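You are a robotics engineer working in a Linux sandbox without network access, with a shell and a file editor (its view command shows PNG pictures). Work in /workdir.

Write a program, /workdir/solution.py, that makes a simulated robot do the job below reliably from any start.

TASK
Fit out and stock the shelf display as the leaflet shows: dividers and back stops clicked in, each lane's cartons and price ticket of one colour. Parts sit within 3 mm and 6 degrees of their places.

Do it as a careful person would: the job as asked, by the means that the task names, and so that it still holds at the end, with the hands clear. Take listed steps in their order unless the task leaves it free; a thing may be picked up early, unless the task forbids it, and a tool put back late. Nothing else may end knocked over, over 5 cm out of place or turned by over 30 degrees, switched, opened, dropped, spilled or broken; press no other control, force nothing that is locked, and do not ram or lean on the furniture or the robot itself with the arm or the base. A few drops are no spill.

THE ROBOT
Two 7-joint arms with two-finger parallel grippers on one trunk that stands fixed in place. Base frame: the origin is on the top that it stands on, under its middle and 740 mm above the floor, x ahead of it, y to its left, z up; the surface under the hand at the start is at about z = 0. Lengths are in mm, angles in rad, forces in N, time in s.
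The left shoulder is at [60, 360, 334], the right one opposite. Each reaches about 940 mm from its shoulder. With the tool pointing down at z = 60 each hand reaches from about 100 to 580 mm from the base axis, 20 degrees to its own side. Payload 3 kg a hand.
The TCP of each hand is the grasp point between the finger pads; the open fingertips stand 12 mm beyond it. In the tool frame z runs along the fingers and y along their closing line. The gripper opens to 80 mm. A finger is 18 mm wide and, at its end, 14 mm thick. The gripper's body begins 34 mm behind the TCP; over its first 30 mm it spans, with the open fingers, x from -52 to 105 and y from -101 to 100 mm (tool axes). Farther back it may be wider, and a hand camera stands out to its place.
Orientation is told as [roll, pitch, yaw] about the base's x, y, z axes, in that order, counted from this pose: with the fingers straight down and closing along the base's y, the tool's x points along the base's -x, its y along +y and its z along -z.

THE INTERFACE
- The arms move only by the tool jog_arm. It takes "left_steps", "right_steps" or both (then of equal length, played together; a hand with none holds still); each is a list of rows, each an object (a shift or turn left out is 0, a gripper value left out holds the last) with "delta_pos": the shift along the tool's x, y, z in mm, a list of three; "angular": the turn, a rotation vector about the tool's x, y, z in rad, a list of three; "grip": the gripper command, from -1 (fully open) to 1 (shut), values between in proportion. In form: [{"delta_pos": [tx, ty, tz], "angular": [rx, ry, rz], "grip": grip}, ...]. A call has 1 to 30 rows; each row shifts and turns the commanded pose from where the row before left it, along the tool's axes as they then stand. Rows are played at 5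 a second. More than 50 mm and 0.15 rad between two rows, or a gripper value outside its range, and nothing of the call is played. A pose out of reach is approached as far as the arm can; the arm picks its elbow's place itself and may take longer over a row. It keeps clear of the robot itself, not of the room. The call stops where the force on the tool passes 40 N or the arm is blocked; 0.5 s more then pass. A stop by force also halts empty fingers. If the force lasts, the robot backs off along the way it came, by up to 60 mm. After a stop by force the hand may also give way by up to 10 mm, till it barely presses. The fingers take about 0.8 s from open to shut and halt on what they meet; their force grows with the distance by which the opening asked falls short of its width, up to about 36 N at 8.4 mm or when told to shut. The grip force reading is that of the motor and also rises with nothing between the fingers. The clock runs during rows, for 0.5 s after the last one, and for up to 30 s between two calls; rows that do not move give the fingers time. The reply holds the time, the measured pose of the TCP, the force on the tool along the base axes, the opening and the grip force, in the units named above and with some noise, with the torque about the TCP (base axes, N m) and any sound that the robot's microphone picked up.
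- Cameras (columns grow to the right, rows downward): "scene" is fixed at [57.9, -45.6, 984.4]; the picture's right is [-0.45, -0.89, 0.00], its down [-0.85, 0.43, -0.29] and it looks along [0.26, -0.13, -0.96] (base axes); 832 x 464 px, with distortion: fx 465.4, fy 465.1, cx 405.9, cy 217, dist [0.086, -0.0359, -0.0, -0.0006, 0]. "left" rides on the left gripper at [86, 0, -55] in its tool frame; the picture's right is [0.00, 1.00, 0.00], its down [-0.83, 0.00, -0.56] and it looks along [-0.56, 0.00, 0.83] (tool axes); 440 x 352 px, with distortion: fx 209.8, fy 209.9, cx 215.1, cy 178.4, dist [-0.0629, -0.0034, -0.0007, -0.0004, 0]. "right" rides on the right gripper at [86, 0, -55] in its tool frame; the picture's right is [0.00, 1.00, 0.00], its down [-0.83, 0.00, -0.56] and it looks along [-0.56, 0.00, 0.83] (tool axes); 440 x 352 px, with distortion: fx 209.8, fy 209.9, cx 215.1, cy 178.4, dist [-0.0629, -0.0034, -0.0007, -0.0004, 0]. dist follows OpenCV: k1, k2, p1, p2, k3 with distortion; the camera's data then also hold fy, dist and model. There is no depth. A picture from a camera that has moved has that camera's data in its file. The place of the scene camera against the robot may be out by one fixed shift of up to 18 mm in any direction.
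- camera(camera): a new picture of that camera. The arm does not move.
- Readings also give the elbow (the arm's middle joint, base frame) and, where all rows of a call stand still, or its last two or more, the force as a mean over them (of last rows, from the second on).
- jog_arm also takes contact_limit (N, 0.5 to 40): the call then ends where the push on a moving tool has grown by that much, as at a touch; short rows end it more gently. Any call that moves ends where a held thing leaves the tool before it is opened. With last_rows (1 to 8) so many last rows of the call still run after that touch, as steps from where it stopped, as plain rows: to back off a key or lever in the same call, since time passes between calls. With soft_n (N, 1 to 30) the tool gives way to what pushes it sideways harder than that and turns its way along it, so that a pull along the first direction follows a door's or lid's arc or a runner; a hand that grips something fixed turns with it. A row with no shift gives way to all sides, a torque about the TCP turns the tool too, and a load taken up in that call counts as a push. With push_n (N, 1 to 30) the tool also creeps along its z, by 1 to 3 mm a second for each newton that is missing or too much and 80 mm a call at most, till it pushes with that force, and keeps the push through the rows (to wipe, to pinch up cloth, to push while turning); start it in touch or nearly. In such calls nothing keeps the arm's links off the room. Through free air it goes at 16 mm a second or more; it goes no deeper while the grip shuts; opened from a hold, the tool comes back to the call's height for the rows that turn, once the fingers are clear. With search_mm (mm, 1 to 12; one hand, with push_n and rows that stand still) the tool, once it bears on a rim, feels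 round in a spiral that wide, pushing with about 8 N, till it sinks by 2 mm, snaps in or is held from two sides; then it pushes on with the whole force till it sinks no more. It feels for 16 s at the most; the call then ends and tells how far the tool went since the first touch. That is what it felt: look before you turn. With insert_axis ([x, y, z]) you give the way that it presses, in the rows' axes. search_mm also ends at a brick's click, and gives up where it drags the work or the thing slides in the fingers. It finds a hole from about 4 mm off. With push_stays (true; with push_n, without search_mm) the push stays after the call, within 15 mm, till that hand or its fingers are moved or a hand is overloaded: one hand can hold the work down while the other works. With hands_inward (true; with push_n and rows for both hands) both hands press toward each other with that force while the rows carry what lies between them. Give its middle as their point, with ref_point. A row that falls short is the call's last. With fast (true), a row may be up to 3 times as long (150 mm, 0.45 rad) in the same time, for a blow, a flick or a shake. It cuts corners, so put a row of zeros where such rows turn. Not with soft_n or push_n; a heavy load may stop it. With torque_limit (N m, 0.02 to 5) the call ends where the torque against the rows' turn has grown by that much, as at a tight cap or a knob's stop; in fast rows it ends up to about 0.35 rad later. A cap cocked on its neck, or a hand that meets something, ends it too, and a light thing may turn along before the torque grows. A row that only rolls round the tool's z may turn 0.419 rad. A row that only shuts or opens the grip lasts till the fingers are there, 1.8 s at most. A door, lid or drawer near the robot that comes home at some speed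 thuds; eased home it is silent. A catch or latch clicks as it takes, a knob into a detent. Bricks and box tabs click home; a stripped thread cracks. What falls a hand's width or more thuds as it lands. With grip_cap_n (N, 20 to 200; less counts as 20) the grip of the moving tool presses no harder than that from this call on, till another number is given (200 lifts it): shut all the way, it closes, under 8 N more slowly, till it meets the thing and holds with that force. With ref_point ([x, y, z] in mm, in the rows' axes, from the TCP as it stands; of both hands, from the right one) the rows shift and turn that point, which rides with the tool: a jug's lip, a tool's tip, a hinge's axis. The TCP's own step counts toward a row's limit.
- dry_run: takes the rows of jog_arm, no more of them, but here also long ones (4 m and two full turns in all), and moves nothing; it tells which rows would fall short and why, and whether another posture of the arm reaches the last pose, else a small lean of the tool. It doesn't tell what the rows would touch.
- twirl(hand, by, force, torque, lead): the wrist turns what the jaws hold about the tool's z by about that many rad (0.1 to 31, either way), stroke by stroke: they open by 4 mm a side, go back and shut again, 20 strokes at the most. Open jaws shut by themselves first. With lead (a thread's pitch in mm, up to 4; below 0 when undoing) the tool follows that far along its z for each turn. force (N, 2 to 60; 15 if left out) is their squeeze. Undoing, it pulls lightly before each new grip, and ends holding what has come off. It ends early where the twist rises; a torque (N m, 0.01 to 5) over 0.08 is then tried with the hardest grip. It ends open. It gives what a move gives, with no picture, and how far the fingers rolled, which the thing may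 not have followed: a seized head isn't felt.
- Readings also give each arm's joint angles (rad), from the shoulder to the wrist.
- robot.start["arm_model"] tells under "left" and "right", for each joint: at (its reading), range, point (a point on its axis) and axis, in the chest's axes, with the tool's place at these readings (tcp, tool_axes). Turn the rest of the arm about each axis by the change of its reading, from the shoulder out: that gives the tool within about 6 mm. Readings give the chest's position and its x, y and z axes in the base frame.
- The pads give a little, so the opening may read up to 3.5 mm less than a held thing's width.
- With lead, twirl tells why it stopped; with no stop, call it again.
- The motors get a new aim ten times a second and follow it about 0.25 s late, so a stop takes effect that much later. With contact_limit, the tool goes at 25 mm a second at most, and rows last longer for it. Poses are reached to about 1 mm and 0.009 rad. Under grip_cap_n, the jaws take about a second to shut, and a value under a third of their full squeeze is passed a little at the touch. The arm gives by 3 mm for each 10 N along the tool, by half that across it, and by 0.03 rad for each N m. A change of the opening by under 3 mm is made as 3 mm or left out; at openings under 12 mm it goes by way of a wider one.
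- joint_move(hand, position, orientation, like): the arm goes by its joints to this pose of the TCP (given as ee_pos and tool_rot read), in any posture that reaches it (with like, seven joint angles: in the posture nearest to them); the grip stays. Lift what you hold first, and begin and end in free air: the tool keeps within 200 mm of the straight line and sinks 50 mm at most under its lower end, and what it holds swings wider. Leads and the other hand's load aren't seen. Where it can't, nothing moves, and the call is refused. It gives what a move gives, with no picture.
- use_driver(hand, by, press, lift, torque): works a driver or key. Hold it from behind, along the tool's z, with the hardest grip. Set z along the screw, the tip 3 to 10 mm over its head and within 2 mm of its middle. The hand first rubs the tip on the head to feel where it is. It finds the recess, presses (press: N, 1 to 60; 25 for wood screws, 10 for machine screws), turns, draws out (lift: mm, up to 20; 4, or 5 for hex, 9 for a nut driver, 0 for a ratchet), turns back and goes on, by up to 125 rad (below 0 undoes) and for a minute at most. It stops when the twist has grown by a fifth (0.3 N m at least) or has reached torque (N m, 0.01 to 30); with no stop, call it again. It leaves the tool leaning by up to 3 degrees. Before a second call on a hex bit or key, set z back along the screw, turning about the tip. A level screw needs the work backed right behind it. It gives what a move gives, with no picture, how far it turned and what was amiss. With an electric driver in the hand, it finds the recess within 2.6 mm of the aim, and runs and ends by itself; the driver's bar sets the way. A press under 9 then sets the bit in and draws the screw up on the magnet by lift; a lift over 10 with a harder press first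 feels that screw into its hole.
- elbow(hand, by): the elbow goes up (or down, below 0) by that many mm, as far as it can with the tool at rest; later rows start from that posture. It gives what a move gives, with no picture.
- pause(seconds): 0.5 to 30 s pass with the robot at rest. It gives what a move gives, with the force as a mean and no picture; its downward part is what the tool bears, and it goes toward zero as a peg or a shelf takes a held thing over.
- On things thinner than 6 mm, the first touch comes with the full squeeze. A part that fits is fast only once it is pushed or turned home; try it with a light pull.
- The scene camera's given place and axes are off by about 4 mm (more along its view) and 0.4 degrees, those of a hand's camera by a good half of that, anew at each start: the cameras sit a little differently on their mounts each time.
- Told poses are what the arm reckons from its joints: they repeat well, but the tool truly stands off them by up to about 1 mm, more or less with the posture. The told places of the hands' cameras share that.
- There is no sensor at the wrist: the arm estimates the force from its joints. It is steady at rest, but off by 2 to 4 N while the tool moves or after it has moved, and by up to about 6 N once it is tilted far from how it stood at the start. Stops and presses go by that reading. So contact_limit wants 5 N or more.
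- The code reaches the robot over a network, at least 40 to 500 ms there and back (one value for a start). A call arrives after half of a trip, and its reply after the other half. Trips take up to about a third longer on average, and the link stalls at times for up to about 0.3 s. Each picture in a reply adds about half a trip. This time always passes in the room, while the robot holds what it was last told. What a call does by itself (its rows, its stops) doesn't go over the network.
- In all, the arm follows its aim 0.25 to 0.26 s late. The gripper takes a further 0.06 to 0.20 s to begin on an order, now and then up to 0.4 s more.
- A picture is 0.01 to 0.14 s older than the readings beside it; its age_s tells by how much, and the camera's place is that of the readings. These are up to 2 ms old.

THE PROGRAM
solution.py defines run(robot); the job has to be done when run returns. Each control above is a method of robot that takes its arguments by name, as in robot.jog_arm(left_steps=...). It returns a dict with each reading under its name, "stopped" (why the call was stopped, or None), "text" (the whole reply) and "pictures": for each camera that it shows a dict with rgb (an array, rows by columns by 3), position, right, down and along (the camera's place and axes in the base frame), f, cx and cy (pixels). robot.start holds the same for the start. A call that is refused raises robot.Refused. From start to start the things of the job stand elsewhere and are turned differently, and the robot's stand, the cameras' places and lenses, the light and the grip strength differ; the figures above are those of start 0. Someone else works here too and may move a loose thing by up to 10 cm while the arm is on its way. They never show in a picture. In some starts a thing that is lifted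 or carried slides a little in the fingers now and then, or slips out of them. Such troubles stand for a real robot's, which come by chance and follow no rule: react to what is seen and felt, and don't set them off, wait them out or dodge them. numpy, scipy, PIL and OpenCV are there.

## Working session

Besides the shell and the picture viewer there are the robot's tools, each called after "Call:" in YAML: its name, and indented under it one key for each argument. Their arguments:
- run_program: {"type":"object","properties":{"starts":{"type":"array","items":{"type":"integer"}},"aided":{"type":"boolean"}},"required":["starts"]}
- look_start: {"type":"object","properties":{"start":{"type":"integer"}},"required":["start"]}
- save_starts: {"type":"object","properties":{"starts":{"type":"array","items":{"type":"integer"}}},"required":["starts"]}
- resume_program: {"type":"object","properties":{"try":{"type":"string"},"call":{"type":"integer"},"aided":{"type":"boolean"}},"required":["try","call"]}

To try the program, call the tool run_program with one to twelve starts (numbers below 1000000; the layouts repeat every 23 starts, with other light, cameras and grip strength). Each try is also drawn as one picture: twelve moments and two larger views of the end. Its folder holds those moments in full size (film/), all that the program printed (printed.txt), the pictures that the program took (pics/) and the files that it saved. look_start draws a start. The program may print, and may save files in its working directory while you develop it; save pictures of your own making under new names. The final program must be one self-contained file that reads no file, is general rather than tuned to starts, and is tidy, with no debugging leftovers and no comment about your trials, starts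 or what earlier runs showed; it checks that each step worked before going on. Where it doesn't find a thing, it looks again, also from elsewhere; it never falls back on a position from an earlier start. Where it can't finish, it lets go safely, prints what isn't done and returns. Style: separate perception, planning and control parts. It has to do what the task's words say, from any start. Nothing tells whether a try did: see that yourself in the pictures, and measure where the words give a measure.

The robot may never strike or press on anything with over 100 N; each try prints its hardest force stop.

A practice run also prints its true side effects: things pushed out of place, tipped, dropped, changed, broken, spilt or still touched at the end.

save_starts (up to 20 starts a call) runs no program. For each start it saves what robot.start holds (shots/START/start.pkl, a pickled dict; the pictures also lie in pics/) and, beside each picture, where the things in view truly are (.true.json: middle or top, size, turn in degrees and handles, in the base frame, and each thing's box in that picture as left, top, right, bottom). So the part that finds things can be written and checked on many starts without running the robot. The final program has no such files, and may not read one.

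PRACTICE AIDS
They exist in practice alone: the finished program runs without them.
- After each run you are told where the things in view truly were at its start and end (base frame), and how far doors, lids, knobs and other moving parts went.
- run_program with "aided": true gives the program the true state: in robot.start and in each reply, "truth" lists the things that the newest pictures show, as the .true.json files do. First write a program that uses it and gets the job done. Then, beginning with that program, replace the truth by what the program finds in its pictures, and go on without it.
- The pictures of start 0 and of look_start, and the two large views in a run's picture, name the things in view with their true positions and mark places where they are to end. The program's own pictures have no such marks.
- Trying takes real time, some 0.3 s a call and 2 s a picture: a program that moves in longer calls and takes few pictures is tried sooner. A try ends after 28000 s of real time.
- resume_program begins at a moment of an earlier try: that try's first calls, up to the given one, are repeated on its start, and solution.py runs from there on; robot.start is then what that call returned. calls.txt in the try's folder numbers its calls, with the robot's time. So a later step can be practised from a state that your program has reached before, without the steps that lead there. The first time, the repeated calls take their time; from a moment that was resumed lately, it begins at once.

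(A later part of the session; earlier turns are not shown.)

```bash
cd /workdir && cat src/k_handler.py src/l_job.py
```

```text
# =============================================================================
# CONTROL: taking, passing on and leaving parts
# =============================================================================

TOUCH = 8.0  # N
GENTLE_GRIP, FULL_GRIP = 20, 200
OVERSHOOT = 2.0  # of a finger that opens from a hold
LONGEST_SLIDE = 24.0  # by which a part may sit higher in the fingers than it seems to


class Handler:
    """Handles the parts, looking before each step and checking after it."""

    def __init__(self, arms, watch):
        self.arms, self.watch, self.rig, self.place = arms, watch, arms.rig, arms.place
        self.way_down = {}
        self.alarms = 0

    def carry(self, carry):
        part, take = carry.source.part, carry.take
        self._grip(carry.source, take, functools.partial(self._locate, part))
        held = inverse(self.rig.tool(take.hand)) @ part.pose
        if self.rig.opening(take.hand) < take.grasp.width + 2.5:
            held = squared(held, take.grasp)
        self.arms.hold = Hold(part, take.hand, held, take.grasp, carry.target)
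        self.place.parts.remove(part)
        self._lift()
        if carry.handover:
            self._pass_on(carry.handover, carry.leave)
        self.leave(carry.target, carry.leave)

    def drag(self, carry):
        """Slides a board over the bench."""
        def locate(views, doubt):
            return self._locate_board(board, views[-1], doubt) @ carry.source.on_board

        hand, board = carry.take.hand, carry.source.board
        self._grip(carry.source, carry.take, locate)
        grip = inverse(carry.slide[0]) @ self.rig.aim[hand]
        self.rig.jog(hand, *[where @ grip for where in carry.slide[1:]], step=3)
        self.rig.jog(hand, rest=3, soft_n=3)
        self.place.move(board, self.rig.tool(hand) @ inverse(grip))
        self.rig.set_fingers(hand, carry.leave.opening)
        self.way_down[hand] = carry.leave.tools
        self.withdraw()
        self._locate_board(board, self.arms.look(hand), 8.0)

    def leave(self, station, access):
        """Puts the held part down, or into its socket or clip."""
        hold, hand = self.arms.hold, access.hand
        hold.tries += 1
        self._arrive(access)
        where = self._look_to_leave(station, 6.0)
        if np.any(np.array(apart(where @ inverse(hold.pose), access.tools[-1])) > (3.0, 0.04)):
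            raise Setback(f"the {hold.part.name} needs another way down")
        tools = moved_along(access.tools, where @ inverse(hold.pose))
        upper, lower = cut_at_hover(tools, hand_boxes(hold.grasp.span) + hold.boxes(), self.place.things(), 6.5)
        self._come_down(hand, upper, station)
        where = self._look_to_leave(station, 2.5)
        tools = moved_along(upper[-1:] + lower, where @ inverse(hold.pose))
        if not self._insert(tools, station):
            self._check_reach(hand, station)
            hold.misses += 1
            hold.part.mishaps[hand, hold.grasp] += 1
            raise Setback(f"the {hold.part.name} did not go home")
        opening = max(access.opening, self.rig.opening(hand) + 3.3)
        if hold.part.kind is CARTON:
            self._rise_clear(hand, opening)
        self.rig.set_fingers(hand, opening)
        self.arms.hold = None
        self.place.note(hold.part, shifted(where, (station.where[2, 3] - where[2, 3]) * Z), station.seat)
        self.withdraw(upper[-1][2, 3])
        self._check_left(hold.part, self.arms.look(hand))
        self.withdraw()
        self.alarms = 0

    def let_go(self):
        """Lowers the held part till it touches something, and lets go of it."""
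        hold, start = self.arms.hold, self.rig.aim[self.arms.hold.hand]
        self.way_down[hold.hand] = [start]
        self.rig.jog(hold.hand, shifted(start, -self.arms.load().corners()[..., 2].min() * Z), step=5, contact_limit=TOUCH)
        self.rig.set_fingers(hold.hand, hold.grasp.span + 2 * TAKING_PLAY)
        self._drop_hold("had to be let go")

    def withdraw(self, height=np.inf):
        """Takes each hand back up the way it came, at first straight up; it stays below `height` if that is given."""
        for hand, tools in list(self.way_down.items()):
            here = self.rig.aim[hand]
            above = [tool for tool in tools[::-1] if here[2, 3] + 2 < tool[2, 3] <= height + 0.1]
            if above:
                first = shifted(here, min(above[0][2, 3] - here[2, 3], 25) * Z)
                self.rig.jog(hand, first, step=5, contact_limit=25)
                self.rig.jog(hand, *above)
            if height == np.inf:
                del self.way_down[hand]

    def check_hold(self):
        """Notes it if the held part has slipped out."""
        hold = self.arms.hold
        if hold and not self._is_gripping(hold.hand, hold.grasp):
            self._drop_hold("slipped out of the fingers")

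    def _drop_hold(self, why):
        hold, self.arms.hold = self.arms.hold, None
        hold.part.pose = self.rig.tool(hold.hand) @ hold.pose
        self.place.lose(hold.part)
        raise Setback(f"the {hold.part.name} {why}", hold.part.middle())

    def _is_gripping(self, hand, grasp):
        return max(grasp.width - 4.0, 1.0) < self.rig.opening(hand) < grasp.span + 2.5

    def _arrive(self, access):
        hand = access.hand
        self.arms.park(other_hand(hand))
        effort = np.linalg.norm((access.joints - self.rig.joints(hand)) * JOINT_SWEEP, axis=1) / 4000
        self.arms.go(hand, access.joints[np.argmin(access.costs + effort)])

    def _check_reach(self, hand, station):
        if self.rig.is_cramped:
            self.place.out_of_reach.append((hand, station.where[:3, 3]))
            raise Setback(f"the {hand} arm is too cramped to get down with the {station.part.name}")

    def _rise_clear(self, hand, opening):
        """The fingers overshoot as they open, so between two cartons they first rise just clear of their tops."""
        cartons = Boxes.joined(part.boxes() for part in self.place.parts if part.kind is CARTON)
        fingers = finger_boxes(opening + 2 * OVERSHOOT)
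        tools = [shifted(self.rig.aim[hand], rise * Z) for rise in range(13)]
        clear = next((tool for tool in tools if fingers.at(tool).gap(cartons) > 2.4), tools[0])
        if clear is not tools[0]:
            self.rig.jog(hand, clear, step=3)

    def _come_down(self, hand, tools, station):
        self.way_down[hand] = tools
        if not self.rig.jog(hand, *tools[1:], step=5, contact_limit=1.5 * TOUCH):
            self._check_reach(hand, station)
            raise Setback(f"the {hand} hand was stopped on its way down", self.rig.tool(hand)[:3, 3])

    def _lower(self, hand, tools):
        """Follows the poses in short stages that make up for the arm's lag; tells whether nothing was touched."""
        return all(self.rig.jog(hand, self.rig.corrected(hand, tool), step=4, contact_limit=TOUCH)
                   for tool in spaced(tools, 14))

    def _locate(self, part, views, doubt):
        """A part's pose by all these pictures, if the newest still shows it there."""
        if self.watch.locate(part, views[-1:], doubt).is_below(0.28):
            raise Setback(f"the {part.name} is not seen where it was", part.middle())
        part.pose = self.watch.locate(part, views, doubt).pose
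        return part.pose

    def _locate_board(self, board, view, doubt):
        where = self.watch.locate_board(board, [view], doubt)
        if where is None:
            raise Setback(f"the {board.name} is not seen where it was", self.place.boards[board][:3, 3])
        return where

    def _check_surroundings(self, view, where):
        """Asks for a new look if something near the work has moved, but not over and over for the same step."""
        spots = self.watch.surprises(view, where[:3, 3]) if self.alarms < 2 else []
        if spots:
            self.alarms += 1
            raise Setback("something has moved", spots[0])

    def _grip(self, station, access, locate):
        """Goes down to a thing, locating it on the way, and shuts the fingers on it."""
        hand, part = access.hand, station.part
        self.rig.set_fingers(hand, access.opening, grip_cap_n=GENTLE_GRIP if part.kind in (CARTON, TICKET) else FULL_GRIP)
        part.mishaps[hand, access.grasp] += 1
        self._arrive(access)
        views = [self.arms.look(hand)]
        goal = locate(views, 5.0) @ access.grasp.tool
        self._check_surroundings(views[0], station.where)
        if np.any(np.array(apart(goal, access.tools[-1])) > (4.0, 0.08)):
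            raise Setback(f"the {part.name} needs another grasp")
        upper, lower = cut_at_hover(moved_along(access.tools, goal), hand_boxes(access.opening), self.place.things(), 8.5)
        self._come_down(hand, upper, station)
        views.append(self.arms.look(hand))
        goal = locate(views, 3.0) @ access.grasp.tool
        self._check_surroundings(views[1], station.where)
        self._lower(hand, moved_along(upper[-1:] + lower, goal))
        reached = apart(self.rig.tool(hand), goal)[0] < 3.5
        if reached:
            self.rig.set_fingers(hand, 0)
        else:
            self._check_reach(hand, station)
        if not (reached and self._is_gripping(hand, access.grasp)):
            self.rig.set_fingers(hand, access.opening)
            raise Setback(f"the fingers missed the {part.name}", part.middle())
        part.mishaps[hand, access.grasp] -= 1

    def _lift(self):
        hold = self.arms.hold
        free = self.rig.jog(hold.hand, shifted(self.rig.aim[hold.hand], 12 * Z), step=3, contact_limit=2 * TOUCH)
        self.check_hold()
        if not free:
            self.rig.set_fingers(hold.hand, hold.grasp.span + 2 * TAKING_PLAY)
            self.arms.hold = None
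            self.place.note(hold.part, hold.part.pose)
            hold.part.mishaps[hold.hand, hold.grasp] += 1
            raise Setback(f"the {hold.part.name} does not come free", hold.part.middle())
        self.withdraw()
        self.check_hold()

    def _pass_on(self, handover, access):
        hold, grasp = self.arms.hold, access.grasp
        giver, taker = hold.hand, access.hand
        self.arms.go(giver, handover.giver)
        self.check_hold()
        hold.pose = self.watch.locate_held(hold.part, hold.pose, self.rig.look(giver), 0.18)
        if handover_room(hold.true_grasp(), grasp) < 3:
            raise Setback(f"the {hold.part.name} cannot be passed on as it is held")
        self.rig.set_fingers(taker, grasp.width + 14, grip_cap_n=GENTLE_GRIP)
        self.arms.go(taker, handover.taker)
        stand_off = self.rig.aim[taker]
        where = self.rig.tool(giver) @ hold.pose
        for back in (STAND_OFF, 28):
            self.rig.jog(taker, backed(where @ grasp.tool, back), step=4, contact_limit=TOUCH)
            giving = hand_boxes(hold.grasp.width).at(self.rig.tool(giver))
            where = self.watch.locate_offered(hold.part, where, self.rig.look(taker), giving)
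        reached = self._lower(taker, [backed(where @ grasp.tool, back) for back in (28, 0)])
        if reached:
            self.rig.set_fingers(taker, 0, grip_cap_n=GENTLE_GRIP if hold.part.kind in (CARTON, TICKET) else FULL_GRIP)
        if not (reached and self._is_gripping(taker, grasp)):
            self.rig.set_fingers(taker, grasp.width + 14)
            self.rig.jog(taker, stand_off, step=5)
            hold.part.mishaps[giver, hold.grasp] += 1
            raise Setback(f"the {taker} hand missed the {hold.part.name}")
        self.rig.set_fingers(giver, hold.grasp.width + 14)
        self.arms.hold = Hold(hold.part, taker, squared(inverse(self.rig.tool(taker)) @ where, grasp), grasp, hold.target)
        self.rig.jog(giver, backed(self.rig.aim[giver], STAND_OFF), step=5, contact_limit=2 * TOUCH)
        self.check_hold()

    def _look_to_leave(self, station, doubt):
        """Where a picture shows the held part's place; how the part is held is measured anew."""
        hold = self.arms.hold
        self.check_hold()
        view = self.rig.look(hold.hand)
        hold.pose = self.watch.locate_held(hold.part, hold.pose, view, 0.08 if hold.misses else 0.18)
        view = view.without(self.arms.load().grown(1.0))
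        where = self._locate_board(station.board, view, doubt) @ station.on_board if station.board else station.where
        self._check_surroundings(view, where)
        return where

    def _insert(self, tools, station):
        """Lowers the held part along the tool poses till it bears, and presses it home; tells whether it got there."""
        hold, goal, rim, snaps = self.arms.hold, tools[-1], station.rim, self.rig.snaps
        hand, clicks = hold.hand, bool(station.seat) and hold.part.kind.clicks

        def height():
            return self.rig.tool(hand)[2, 3] - goal[2, 3]

        over = [shifted(goal, (rim + lift) * Z) for lift in (4.5, 1.5)]
        if self._lower(hand, [tool for tool in tools if tool[2, 3] > over[0][2, 3]] + over):
            self.rig.jog(hand, self.rig.corrected(hand, shifted(goal, -LONGEST_SLIDE * Z)), step=2, contact_limit=TOUCH)
        is_in = not hold.has_slid() and abs(height()) < rim - 2.5
        for force in (10, 18, 28) if clicks else (8, 10) if rim else ():
            if self.rig.snaps > snaps if clicks else is_in and height() < 1.3:
                break
            if height() < rim + 8:
                is_in |= self.rig.press(hand, force, search=not is_in)
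                is_in |= not hold.has_slid() and abs(height()) < rim - 2.5
        self.check_hold()
        if clicks:
            return self.rig.snaps > snaps or is_in and abs(height()) < 0.7
        return is_in if rim else height() < 3.5

    def _check_left(self, part, view):
        """Makes sure that a part has stayed where it was put."""
        found = self.watch.review(part, [view])
        if found.is_below(0.22) or found.is_above(0.4) and has_strayed(part, found.pose):
            raise Setback(f"the {part.name} is not seen to stand as it was put", part.middle())


def squared(held, grasp):
    """A part's pose in the tool's frame once the pads have turned it square and centred it."""
    k = np.abs(held[1, :3]).argmax()
    sine = np.cross(held[:3, k] * np.sign(held[1, k]), Y)
    held = pose(turn=rot_of(unit(sine) * np.arcsin(np.linalg.norm(sine)))) @ held
    return shifted(held, -apply(held, grasp.tool[:3, 3])[1] * Y)


def moved_along(tools, goal):
    """The tool poses, all shifted and turned on the spot as the last one is to reach the goal."""
    shift, turn = goal[:3, 3] - tools[-1][:3, 3], goal[:3, :3] @ tools[-1][:3, :3].T
    return [pose(tool[:3, 3] + shift, turn @ tool[:3, :3]) for tool in tools]


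def cut_at_hover(tools, body, things, room):
    """A way down in two parts, cut where the body first comes within `room` of the things."""
    for k, ends in enumerate(zip(tools, tools[1:]), 1):
        chain = spaced(ends, 3)
        for hover, tool in zip(chain, chain[1:]):
            if body.at(tool).gap(things) < room:
                return tools[:k] + [hover], tools[k:]
    return tools, tools[-1:]


# =============================================================================
# THE JOB
# =============================================================================

MOST_SETBACKS = 10  # for each of the leaflet's steps
MOST_DRAGS = 6


class Job:
    def __init__(self, robot):
        self.rig, self.place = Rig(robot), Workplace()
        self.arms, self.watch = Arms(self.rig, self.place), Watch(self.place)
        self.handler = Handler(self.arms, self.watch)
        self.first_views = [self.rig.view(hand, robot.start["pictures"][hand]) for hand in HANDS]
        self.drags = 0

    def run(self):
        self.survey()
        self.assemble()

    def assemble(self):
        for _ in range(2):
            for step in STEPS:
                self.fill(step)
            self.inspect()
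            if not self.place.open_seats(SEATS):
                break
        for hand in HANDS:
            self.arms.park(hand)
        for seat in self.place.open_seats(SEATS):
            print(f"Not done: the {seat.kind.name} at {seat.pose[:2, 3]} on the base.")

    def survey(self):
        rig, place, views = self.rig, self.place, self.first_views
        self._calibrate(views, {view.hand: rough_mount(view, rig.told_mount[view.hand]) for view in views}, [])
        place.note_walls(views)
        for hand in HANDS:
            self.arms.rise(hand, TALLEST + 50)
        for first, last in ((950, 190), (1080, 310)):
            views += self.arms.sweep(place.right + np.linspace(first, last, 4))
            place.note_walls(views)
            missing = place.read_survey(views)
            if not missing:
                break
        self._calibrate(views, rig.mount, place.marks())
        place.read_survey(views)

    def _calibrate(self, views, mounts, marks):
        self.rig.mount = calibrate(views, mounts, marks, self.place.things() if marks else Boxes())
        for view in views:
            view.mount_at(self.rig.mount[view.hand])

    def fill(self, step):
        place, setbacks, may_drag = self.place, 0, True
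        for _ in range(6 * len(step) + MOST_SETBACKS):
            seats = place.open_seats(step)
            if self.arms.hold:
                way = way_to_leave(place, self.arms.hold) if self.arms.hold.tries < 10 else None
                done = self.attempt(self.handler.leave, *way) if way else self.attempt(self.handler.let_go)
            elif not seats or setbacks >= MOST_SETBACKS:
                return
            else:
                early = next_drag(place) if may_drag and self.drags < MOST_DRAGS else None
                carry = early or next_carry(place, seats) or next_drag(place, is_stuck=True)
                if carry is None:
                    return
                done = self.attempt(self.handler.drag if carry.slide else self.handler.carry, carry)
                self.drags += bool(early)
                may_drag = bool(early) or not done
            setbacks += not done

    def attempt(self, action, *arguments):
        """Tries an action; after a setback the hands draw back and the cameras look again."""
        try:
            action(*arguments)
            return True
        except Setback as setback:
            print(setback)
            point = setback.point
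        for _ in range(3):
            try:
                self.handler.check_hold()
                self.handler.withdraw()
                if point is not None:
                    self.look_again(point)
                break
            except Setback as setback:
                print(setback)
                point = point if setback.point is None else setback.point
        return False

    def look_again(self, point):
        place, point = self.place, np.array([*point[:2], 30.0])
        views = self.arms.look_round(point, 290, (0.0, 2.1, -2.1))
        self.watch.update(views, point)
        if place.lost:
            views += self.arms.sweep(place.right + np.linspace(950, 190, 4))
            self.watch.update(views, point)

    def inspect(self):
        self.look_again(self.place.base[:3, 3])


def run(robot):
    Job(robot).run()
```

```bash
cd /workdir && cat src/e_workplace.py src/e_zwatch.py
```

```text
# =============================================================================
# PERCEPTION: what is known of the workplace
# =============================================================================

BENCH_FRONT = -85.0
TALLEST = 270.0  # nothing on the bench stands higher than this
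TALLEST_PART = 140.0
TALLEST_LOOSE = 90.0


@dataclass(eq=False)
class Part:
    kind: Kind
    colour: str
    pose: np.ndarray
    seat: Seat = None
    mishaps: Counter = field(default_factory=Counter)  # for each hand and grasp

    @property
    def edges(self):
        return self.kind.edges[self.colour]

    @property
    def name(self):
        return self.kind.name if len(self.kind.colours) == 1 else f"{self.colour} {self.kind.name}"

    def boxes(self):
        return self.kind.boxes.at(self.pose)

    def middle(self):
        return apply(self.pose, self.kind.middle)


class Workplace:
    """The bench and the things on it, as the pictures have shown them."""

    def __init__(self):
        self.ahead = self.right = 0.0
        self.leaflet = self.lanes = None
        self.boards, self.homes = {}, {}  # their poses now, and before the robot slid them
        self.parts, self.lost = [], []
        self.out_of_reach = []  # hands, and the spots that they have failed to get to

    @property
    def base(self):
        return self.boards[BASE]

    def left(self):
        """Where the kit ends to the left; other people's things may stand beyond."""
        return max(board.plate.at(where).corners()[..., 1].max() for board, where in self.boards.items()) + 25

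    def room(self, height=0.0):
        """Walls, leaflet and the bench, filled to a height; what is not known is taken to be full."""
        known = self.leaflet is not None and BASE in self.boards and RACK in self.boards
        left = self.left() if known else -2500
        boxes = Boxes.spanning((BENCH_FRONT, 1500, -2500, 2500, -100, height if known else TALLEST_PART),
                               (self.ahead, 1500, -2500, 2500, 0, 2000), (-1000, 1500, -2500, self.right, 0, 2000),
                               (170, 400, left, 2500, 0, 75), (400, 1500, left, 2500, 0, TALLEST))
        return boxes + LEAFLET_BOXES.at(self.leaflet) if known else boxes

    def things(self, without=(), fine=True):
        """The boards and the parts."""
        boards = [(BASE_BULK if board is BASE and not fine else board.boxes).at(where)
                  for board, where in self.boards.items() if board not in without]
        return Boxes.joined(boards + [part.boxes() for part in self.parts if part not in without])

    def candidates(self, seat):
        return [part for part in self.parts
                if part.kind is seat.kind and part.colour == seat.colour(self.lanes) and not part.seat]

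    def open_seats(self, seats):
        return [seat for seat in seats if all(part.seat is not seat for part in self.parts)]

    def board_under(self, point):
        return next((board for board, where in self.boards.items()
                     if board.plate.at(where).distance((point[0], point[1], 1.0))[0] <= 0), None)

    def riders(self, board):
        return [part for part in self.parts if self.board_under(part.middle()) is board]

    def fixtures(self, board):
        """The parts that sit fast on a board: clicked into the base, or upright in a holder's clips."""
        if board is BASE:
            return [part for part in self.parts if part.seat and part.kind.clicks]
        return [part for part in self.riders(board) if part.kind not in (STOP, CARTON) and is_upright(part.pose)]

    def model(self, board):
        """The edges and boxes of a board with its fixtures."""
        fixed = [(part, inverse(self.boards[board]) @ part.pose) for part in self.fixtures(board)]
        return (Edges.joined([BASE_EDGES] * (board is BASE) + [part.edges.at(where) for part, where in fixed]),
                Boxes.joined([board.boxes] + [part.kind.boxes.at(where) for part, where in fixed]))

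    def move(self, board, where):
        """Notes a new pose of a board, and of the parts that ride on it."""
        where = flat_pose(*where[:2, 3], yaw_of(where))
        for part in self.riders(board):
            part.pose = where @ inverse(self.boards[board]) @ part.pose
        self.boards[board] = where

    def lose(self, part):
        part.seat = None
        self.parts = [other for other in self.parts if other is not part]
        self.lost.append(part)

    def note(self, part, where, seat=None):
        part.pose, part.seat = where, seat
        self.parts = [other for other in self.parts if other is not part] + [part]
        self.lost = [other for other in self.lost if other is not part]

    def without(self, parts):
        other = copy.copy(self)
        other.parts = [part for part in self.parts if part not in parts]
        return other

    def after_move(self, board, where):
        other = copy.copy(self)
        other.parts, other.boards = [copy.copy(part) for part in self.parts], dict(self.boards)
        other.move(board, where)
        return other

    def floor_at(self, point):
        """The height of what a thing would lie on there, or None beyond the kit's part of the bench."""
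        if not (BENCH_FRONT < point[0] < self.ahead and self.right < point[1] < 640):
            return None
        board = self.board_under(point)
        return board.height if board else 0.0

    def holder_height(self, point):
        """The same for a thing that stands on a holder, wherever that may be."""
        return None if self.floor_at(point) is None else BOARD

    def is_open_ground(self, point):
        """Whether a part of the kit could be at this spot."""
        spot = np.array([point[0], point[1], 30.0])
        return (self.floor_at(point) is not None and point[1] < self.left() + 100
                and LEAFLET_BOXES.at(self.leaflet).distance(spot).min() > 5)

    def note_walls(self, views):
        """The walls stand where the bench is seen to end, and beyond wherever the arms have been."""
        arms = np.vstack([sphere_places(hand, views[0].joints[hand]) for hand in HANDS])
        radius = np.tile(SPHERES[:, 3], 2)
        ahead, right = bench_ends(views)
        self.ahead, self.right = max(ahead, (arms[:, 0] + radius).max()), min(right, (arms[:, 1] - radius).min())

    def read_survey(self, views):
        """Finds the kit as it was laid out, and tells what is missing."""
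        self.leaflet, self.lanes = find_leaflet(views)
        headers = find_loose(views, HEADER, "yellow", HEADER.rests[:1], self.holder_height, Boxes())[:2]
        racks = [where @ like @ inverse(RACK.stands[-1][1]) for _, where in headers for like in HEADER.likenesses]
        stops = find_loose(views, STOP, "purple", STOP.rests[:1], self.holder_height, Boxes())[:3]
        trays = [where @ inverse(stand) for _, where in stops for stand in TRAY_STOPS]
        poses = {BASE: find_base(views), RACK: find_holder(holder_model(RACK), racks, views),
                 TRAY: find_holder(holder_model(TRAY), trays, views)}
        self.boards = {board: where for board, where in poses.items() if where is not None}
        self.homes = dict(self.boards)
        self.parts = [Part(kind, kind.colours[0], where @ stand)
                      for board, where in self.boards.items() for kind, stand in board.stands]
        tickets = [part for part in self.parts if part.kind is TICKET]
        for ticket, colour in zip(tickets, ticket_colours(views, [part.pose for part in tickets], self.things(tickets))):
            ticket.colour = colour
        missing = ["leaflet"] * (self.leaflet is None) + [board.name for board in poses if board not in self.boards]
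        for kind, colour, count in [(STOP, "purple", 3)] + [(CARTON, colour, 2) for colour in LANE_COLOURS]:
            found = find_loose(views, kind, colour, kind.rests, self.floor_at, self.things())
            found = [Part(kind, colour, where) for score, where in found[:count] if score > 0.12]
            self.parts += found
            missing += [kind.name] * (count - len(found))
        return missing

    def marks(self):
        """Things that stand flat and sharp enough to calibrate the cameras on."""
        return ([(BASE_EDGES[::2] if board is BASE else holder_model(board)[0], where) for board, where in self.boards.items()]
                + [(part.edges, part.pose) for part in self.parts if part.kind is CARTON and part.pose[2, 2] > 0.999])


# =============================================================================
# PERCEPTION: keeping up with what moves
# =============================================================================

ENOUGH_EDGES = 30
FOUND = 0.15  # the least score of a part that is found anew
NEIGHBOURHOOD = 150.0
FREE_STANDING = [(STOP, "purple")] + [(CARTON, colour) for colour in LANE_COLOURS]


@dataclass
class Sighting(Fit):
    """A part's fit, and how well the colours bear it out; that is 0 for pale parts."""
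    tint: float

    def is_above(self, match):
        return self.seen >= ENOUGH_EDGES and self.match >= match

    def is_below(self, match):
        return self.seen >= ENOUGH_EDGES and self.match < match

    def is_gone(self):
        return self.is_below(0.25) and self.tint <= 0


class Watch:
    """Keeps what is known of the workplace in step with new pictures."""

    def __init__(self, place):
        self.place = place

    def locate(self, part, views, doubt, free=False):
        """Fits a part near its known pose; one that does not stand squarely, or is `free`, may also tilt."""
        kind, where, others = part.kind, part.pose, self.place.things([part])
        doubts = (doubt, doubt, 2 * doubt / kind.size[:2].max(), min(doubt, 4.0), *[min(doubt / 35, 0.12)] * 2)
        count = 6 if free or where[2, 2] < 0.99999 else 3
        for _ in range(4 if count == 6 else 1):
            found = fit(part.edges, kind.boxes, where, views, doubts[:count], ALL_MOVES[:count], others)
            where, is_steady = found.pose, not differ(kind, where, found.pose, 1.0, 0.03)
            if is_steady:
                break
        tint = 0.0 if part.colour == "white" else agreement(views, kind, part.colour, where, others)
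        return Sighting(where if free else self._settled(kind, where), found.match, found.seen, tint)

    def review(self, part, views):
        """A sighting of a part near where it was put, unless it is seen much better farther off."""
        near, far = self.locate(part, views, 1.5), self.locate(part, views, 5.0, free=True)
        return far if far.is_above(near.match + 0.15) else near

    def _settled(self, kind, where):
        """The pose in which the part rests squarely on what is under it, if that is near."""
        rest, middle = kind.rest_of(where), apply(where, kind.middle)
        square = flat_pose(0, 0, yaw_of(where @ inverse(rest)), self.place.floor_at(middle) or 0.0) @ rest
        square = shifted(square, (middle - apply(square, kind.middle)) * (1, 1, 0))
        return where if differ(kind, where, square, 1.8, 0.06) else square

    def locate_board(self, board, views, doubt):
        """A board's pose as these pictures give it, its height included; None if they show that it is not there."""
        place, where, fixed = self.place, self.place.boards[board], self.place.fixtures(board)
        if board is not BASE and not fixed:
            return where
        model, others = place.model(board), place.things([board] + fixed)
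        near, far = (fit(*model, where, views, (by, by, by / 120, 0.8), LEVEL_MOVES, others) for by in (1.5, doubt))
        found = far if far.match > 1.15 * near.match else near
        if found.seen < 2 * ENOUGH_EDGES:
            return where
        if found.match < 0.3:
            return None
        place.move(board, found.pose)
        return found.pose

    def _find_board(self, board, views):
        """Looks all over for a board that someone has moved; a holder is known by the coloured parts in its clips."""
        place, before = self.place, self.place.boards[board]
        if board is BASE:
            return find_base(views)
        guesses = [where @ like @ inverse(part.pose) @ before for part in place.fixtures(board) if part.colour != "white"
                   for _, where in find_loose(views, part.kind, part.colour, part.kind.rests[:1], place.holder_height, Boxes())
                   for like in part.kind.likenesses]
        return find_holder(place.model(board), [guess for guess in guesses
                                                if np.all(np.array(apart(before, guess)) < (150, 1.5))], views)

    def locate_held(self, part, held, view, lead):
        """A part's pose in the tool's frame. It counts as having slid down if that matches better by `lead`."""
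        (x, y, z), tcp, where = view.tool[:3, :3].T, view.tool[:3, 3], view.tool @ held
        others = self.place.things()

        def fitted(guess, direction, shift, turn):
            moves = np.array([[*direction, 0, 0, 0], [0, 0, 0, *y], [*np.cross(y, direction), 0, 0, 0], [*y, 0, 0, 0],
                              [0, 0, 0, *x], [0, 0, 0, *z]])
            doubts = (shift, turn, 0.9, 0.8, 0.012, 0.012)
            return fit(part.edges, part.kind.boxes, guess, [view], doubts, moves, others, tcp)

        still = fitted(where, unit(np.cross(y, apply(where, part.kind.middle) - view.eye)), 1.5, 0.02)
        if still.seen < ENOUGH_EDGES:
            return held
        down = unit(y * y[2] - Z)
        slid = [fitted(shifted(where, by * down), down, 4.0, 0.15) for by in (3, 10, 17)]
        slid = [one for one in slid if one.seen >= ENOUGH_EDGES and one.match > still.match + lead
                and part.kind.boxes.at(one.pose).distance(apply(view.tool, PAD_POINTS)).min() < 0]
        return inverse(view.tool) @ max(slid, key=lambda one: one.match, default=still).pose

    def locate_offered(self, part, where, view, giving):
        """The pose of a part that the other hand holds out."""
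        return fit(part.edges, part.kind.boxes, where, [view], (3, 3, 0.03, 3, 0.03, 0.03), ALL_MOVES, giving).pose

    def surprises(self, view, point):
        """Spots near a point where a picture misses a free-standing part, or shows one where none is known."""
        place = self.place
        spots = [part.middle() for part in place.parts if (part.kind, part.colour) in FREE_STANDING and not part.seat
                 and is_near(part.middle(), point) and self.locate(part, [view], 4.0).is_gone()]
        known = Boxes.joined(part.boxes() for part in place.parts).grown(6.0)
        rest = view.without(known)
        known += (LEAFLET_BOXES.at(place.leaflet) + BASE_BULK.at(place.base) + TRUNK + FOOT_ROOM).grown(15.0)
        for _, colour in FREE_STANDING:
            patches = cv2.morphologyEx((rest.votes(colour) > 0.8).astype(np.uint8), cv2.MORPH_OPEN, np.ones((7, 7)))
            _, _, stats, centres = cv2.connectedComponentsWithStats(patches)
            for area, centre in zip(stats[1:, cv2.CC_STAT_AREA], centres[1:]):
                spot = view.at_height(centre, 30.0)
                size = area * (np.linalg.norm(spot - view.eye) / view.focal[0]) ** 2
                if (size > 700 and is_near(spot, point) and place.is_open_ground(spot)
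                        and not known.blocks(view.eye, spot[None])[0]):
                    spots.append(spot)
        return spots

    def update(self, views, point):
        """Goes by pictures from several sides of a point: finds the boards and the parts there anew."""
        place = self.place
        for board, before in list(place.boards.items()):
            if self.locate_board(board, views, 8.0) is None and (where := self._find_board(board, views)) is not None:
                place.move(board, where)
                place.homes[board] = place.boards[board] @ inverse(before) @ place.homes[board]
        sightings = {part: self.review(part, views) if part.seat else self.locate(part, views, 6.0)
                     for part in place.parts if is_near(part.middle(), point, 90.0)}
        for part, found in sightings.items():
            if found.is_above(0.45) and (not part.seat or has_strayed(part, found.pose)):
                place.note(part, found.pose)
        doubtful = {part: found for part, found in sightings.items()
                    if found.is_gone() or found.is_below(0.45) and not part.seat and part.colour != "white"}
        unseen = [part for part in place.parts if (part.kind, part.colour) in FREE_STANDING and not part.seat
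                  and not (part in sightings and sightings[part].seen >= ENOUGH_EDGES)]
        for part in self._search(views, doubtful, unseen):
            if part in doubtful and doubtful[part].is_gone() and doubtful[part].is_below(0.15):
                place.lose(part)

    def _search(self, views, doubtful, unseen):
        """Looks for lost and doubtful parts wherever no other is known; returns those that were not found."""
        place, sought = self.place, self.place.lost + list(doubtful) + unseen
        known = Boxes.joined(part.boxes() for part in place.parts if part not in doubtful)
        views = [view.without(known.grown(3.0)) for view in views]
        for kind, colour in dict.fromkeys((part.kind, part.colour) for part in sought):
            for score, where in find_loose(views, kind, colour, kind.rests, place.floor_at, known):
                owners = [part for part in sought if (part.kind, part.colour) == (kind, colour)]
                if not owners or not place.is_open_ground(where[:3, 3]) or kind.boxes.at(where).gap(known) < -3:
                    continue
                part = min(owners, key=lambda one: misplacement(kind, one.pose, where)[0] + 500 * (one in unseen))
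                to_beat = 1.3 * doubtful[part].match * doubtful[part].tint if part in doubtful else 0.0
                if score > max(to_beat, FOUND * (1 + (part in unseen))):
                    sought.remove(part)
                    if not part.seat or has_strayed(part, where):
                        place.note(part, where)
        return sought


def is_near(spot, point, more=0.0):
    return np.linalg.norm((spot - point)[:2]) < NEIGHBOURHOOD + more


def has_strayed(part, where):
    """Whether a part that is seen at this pose has left its place; one that is still in its socket is right."""
    return differ(part.kind, part.pose, where, *((4.2, 0.14) if part.kind.rim else (2.7, 0.09)))


def differ(kind, a, b, distance, angle):
    """Whether two poses of a part lie farther apart than this."""
    return bool(np.any(np.array(misplacement(kind, a, b)) > (distance, angle)))
```

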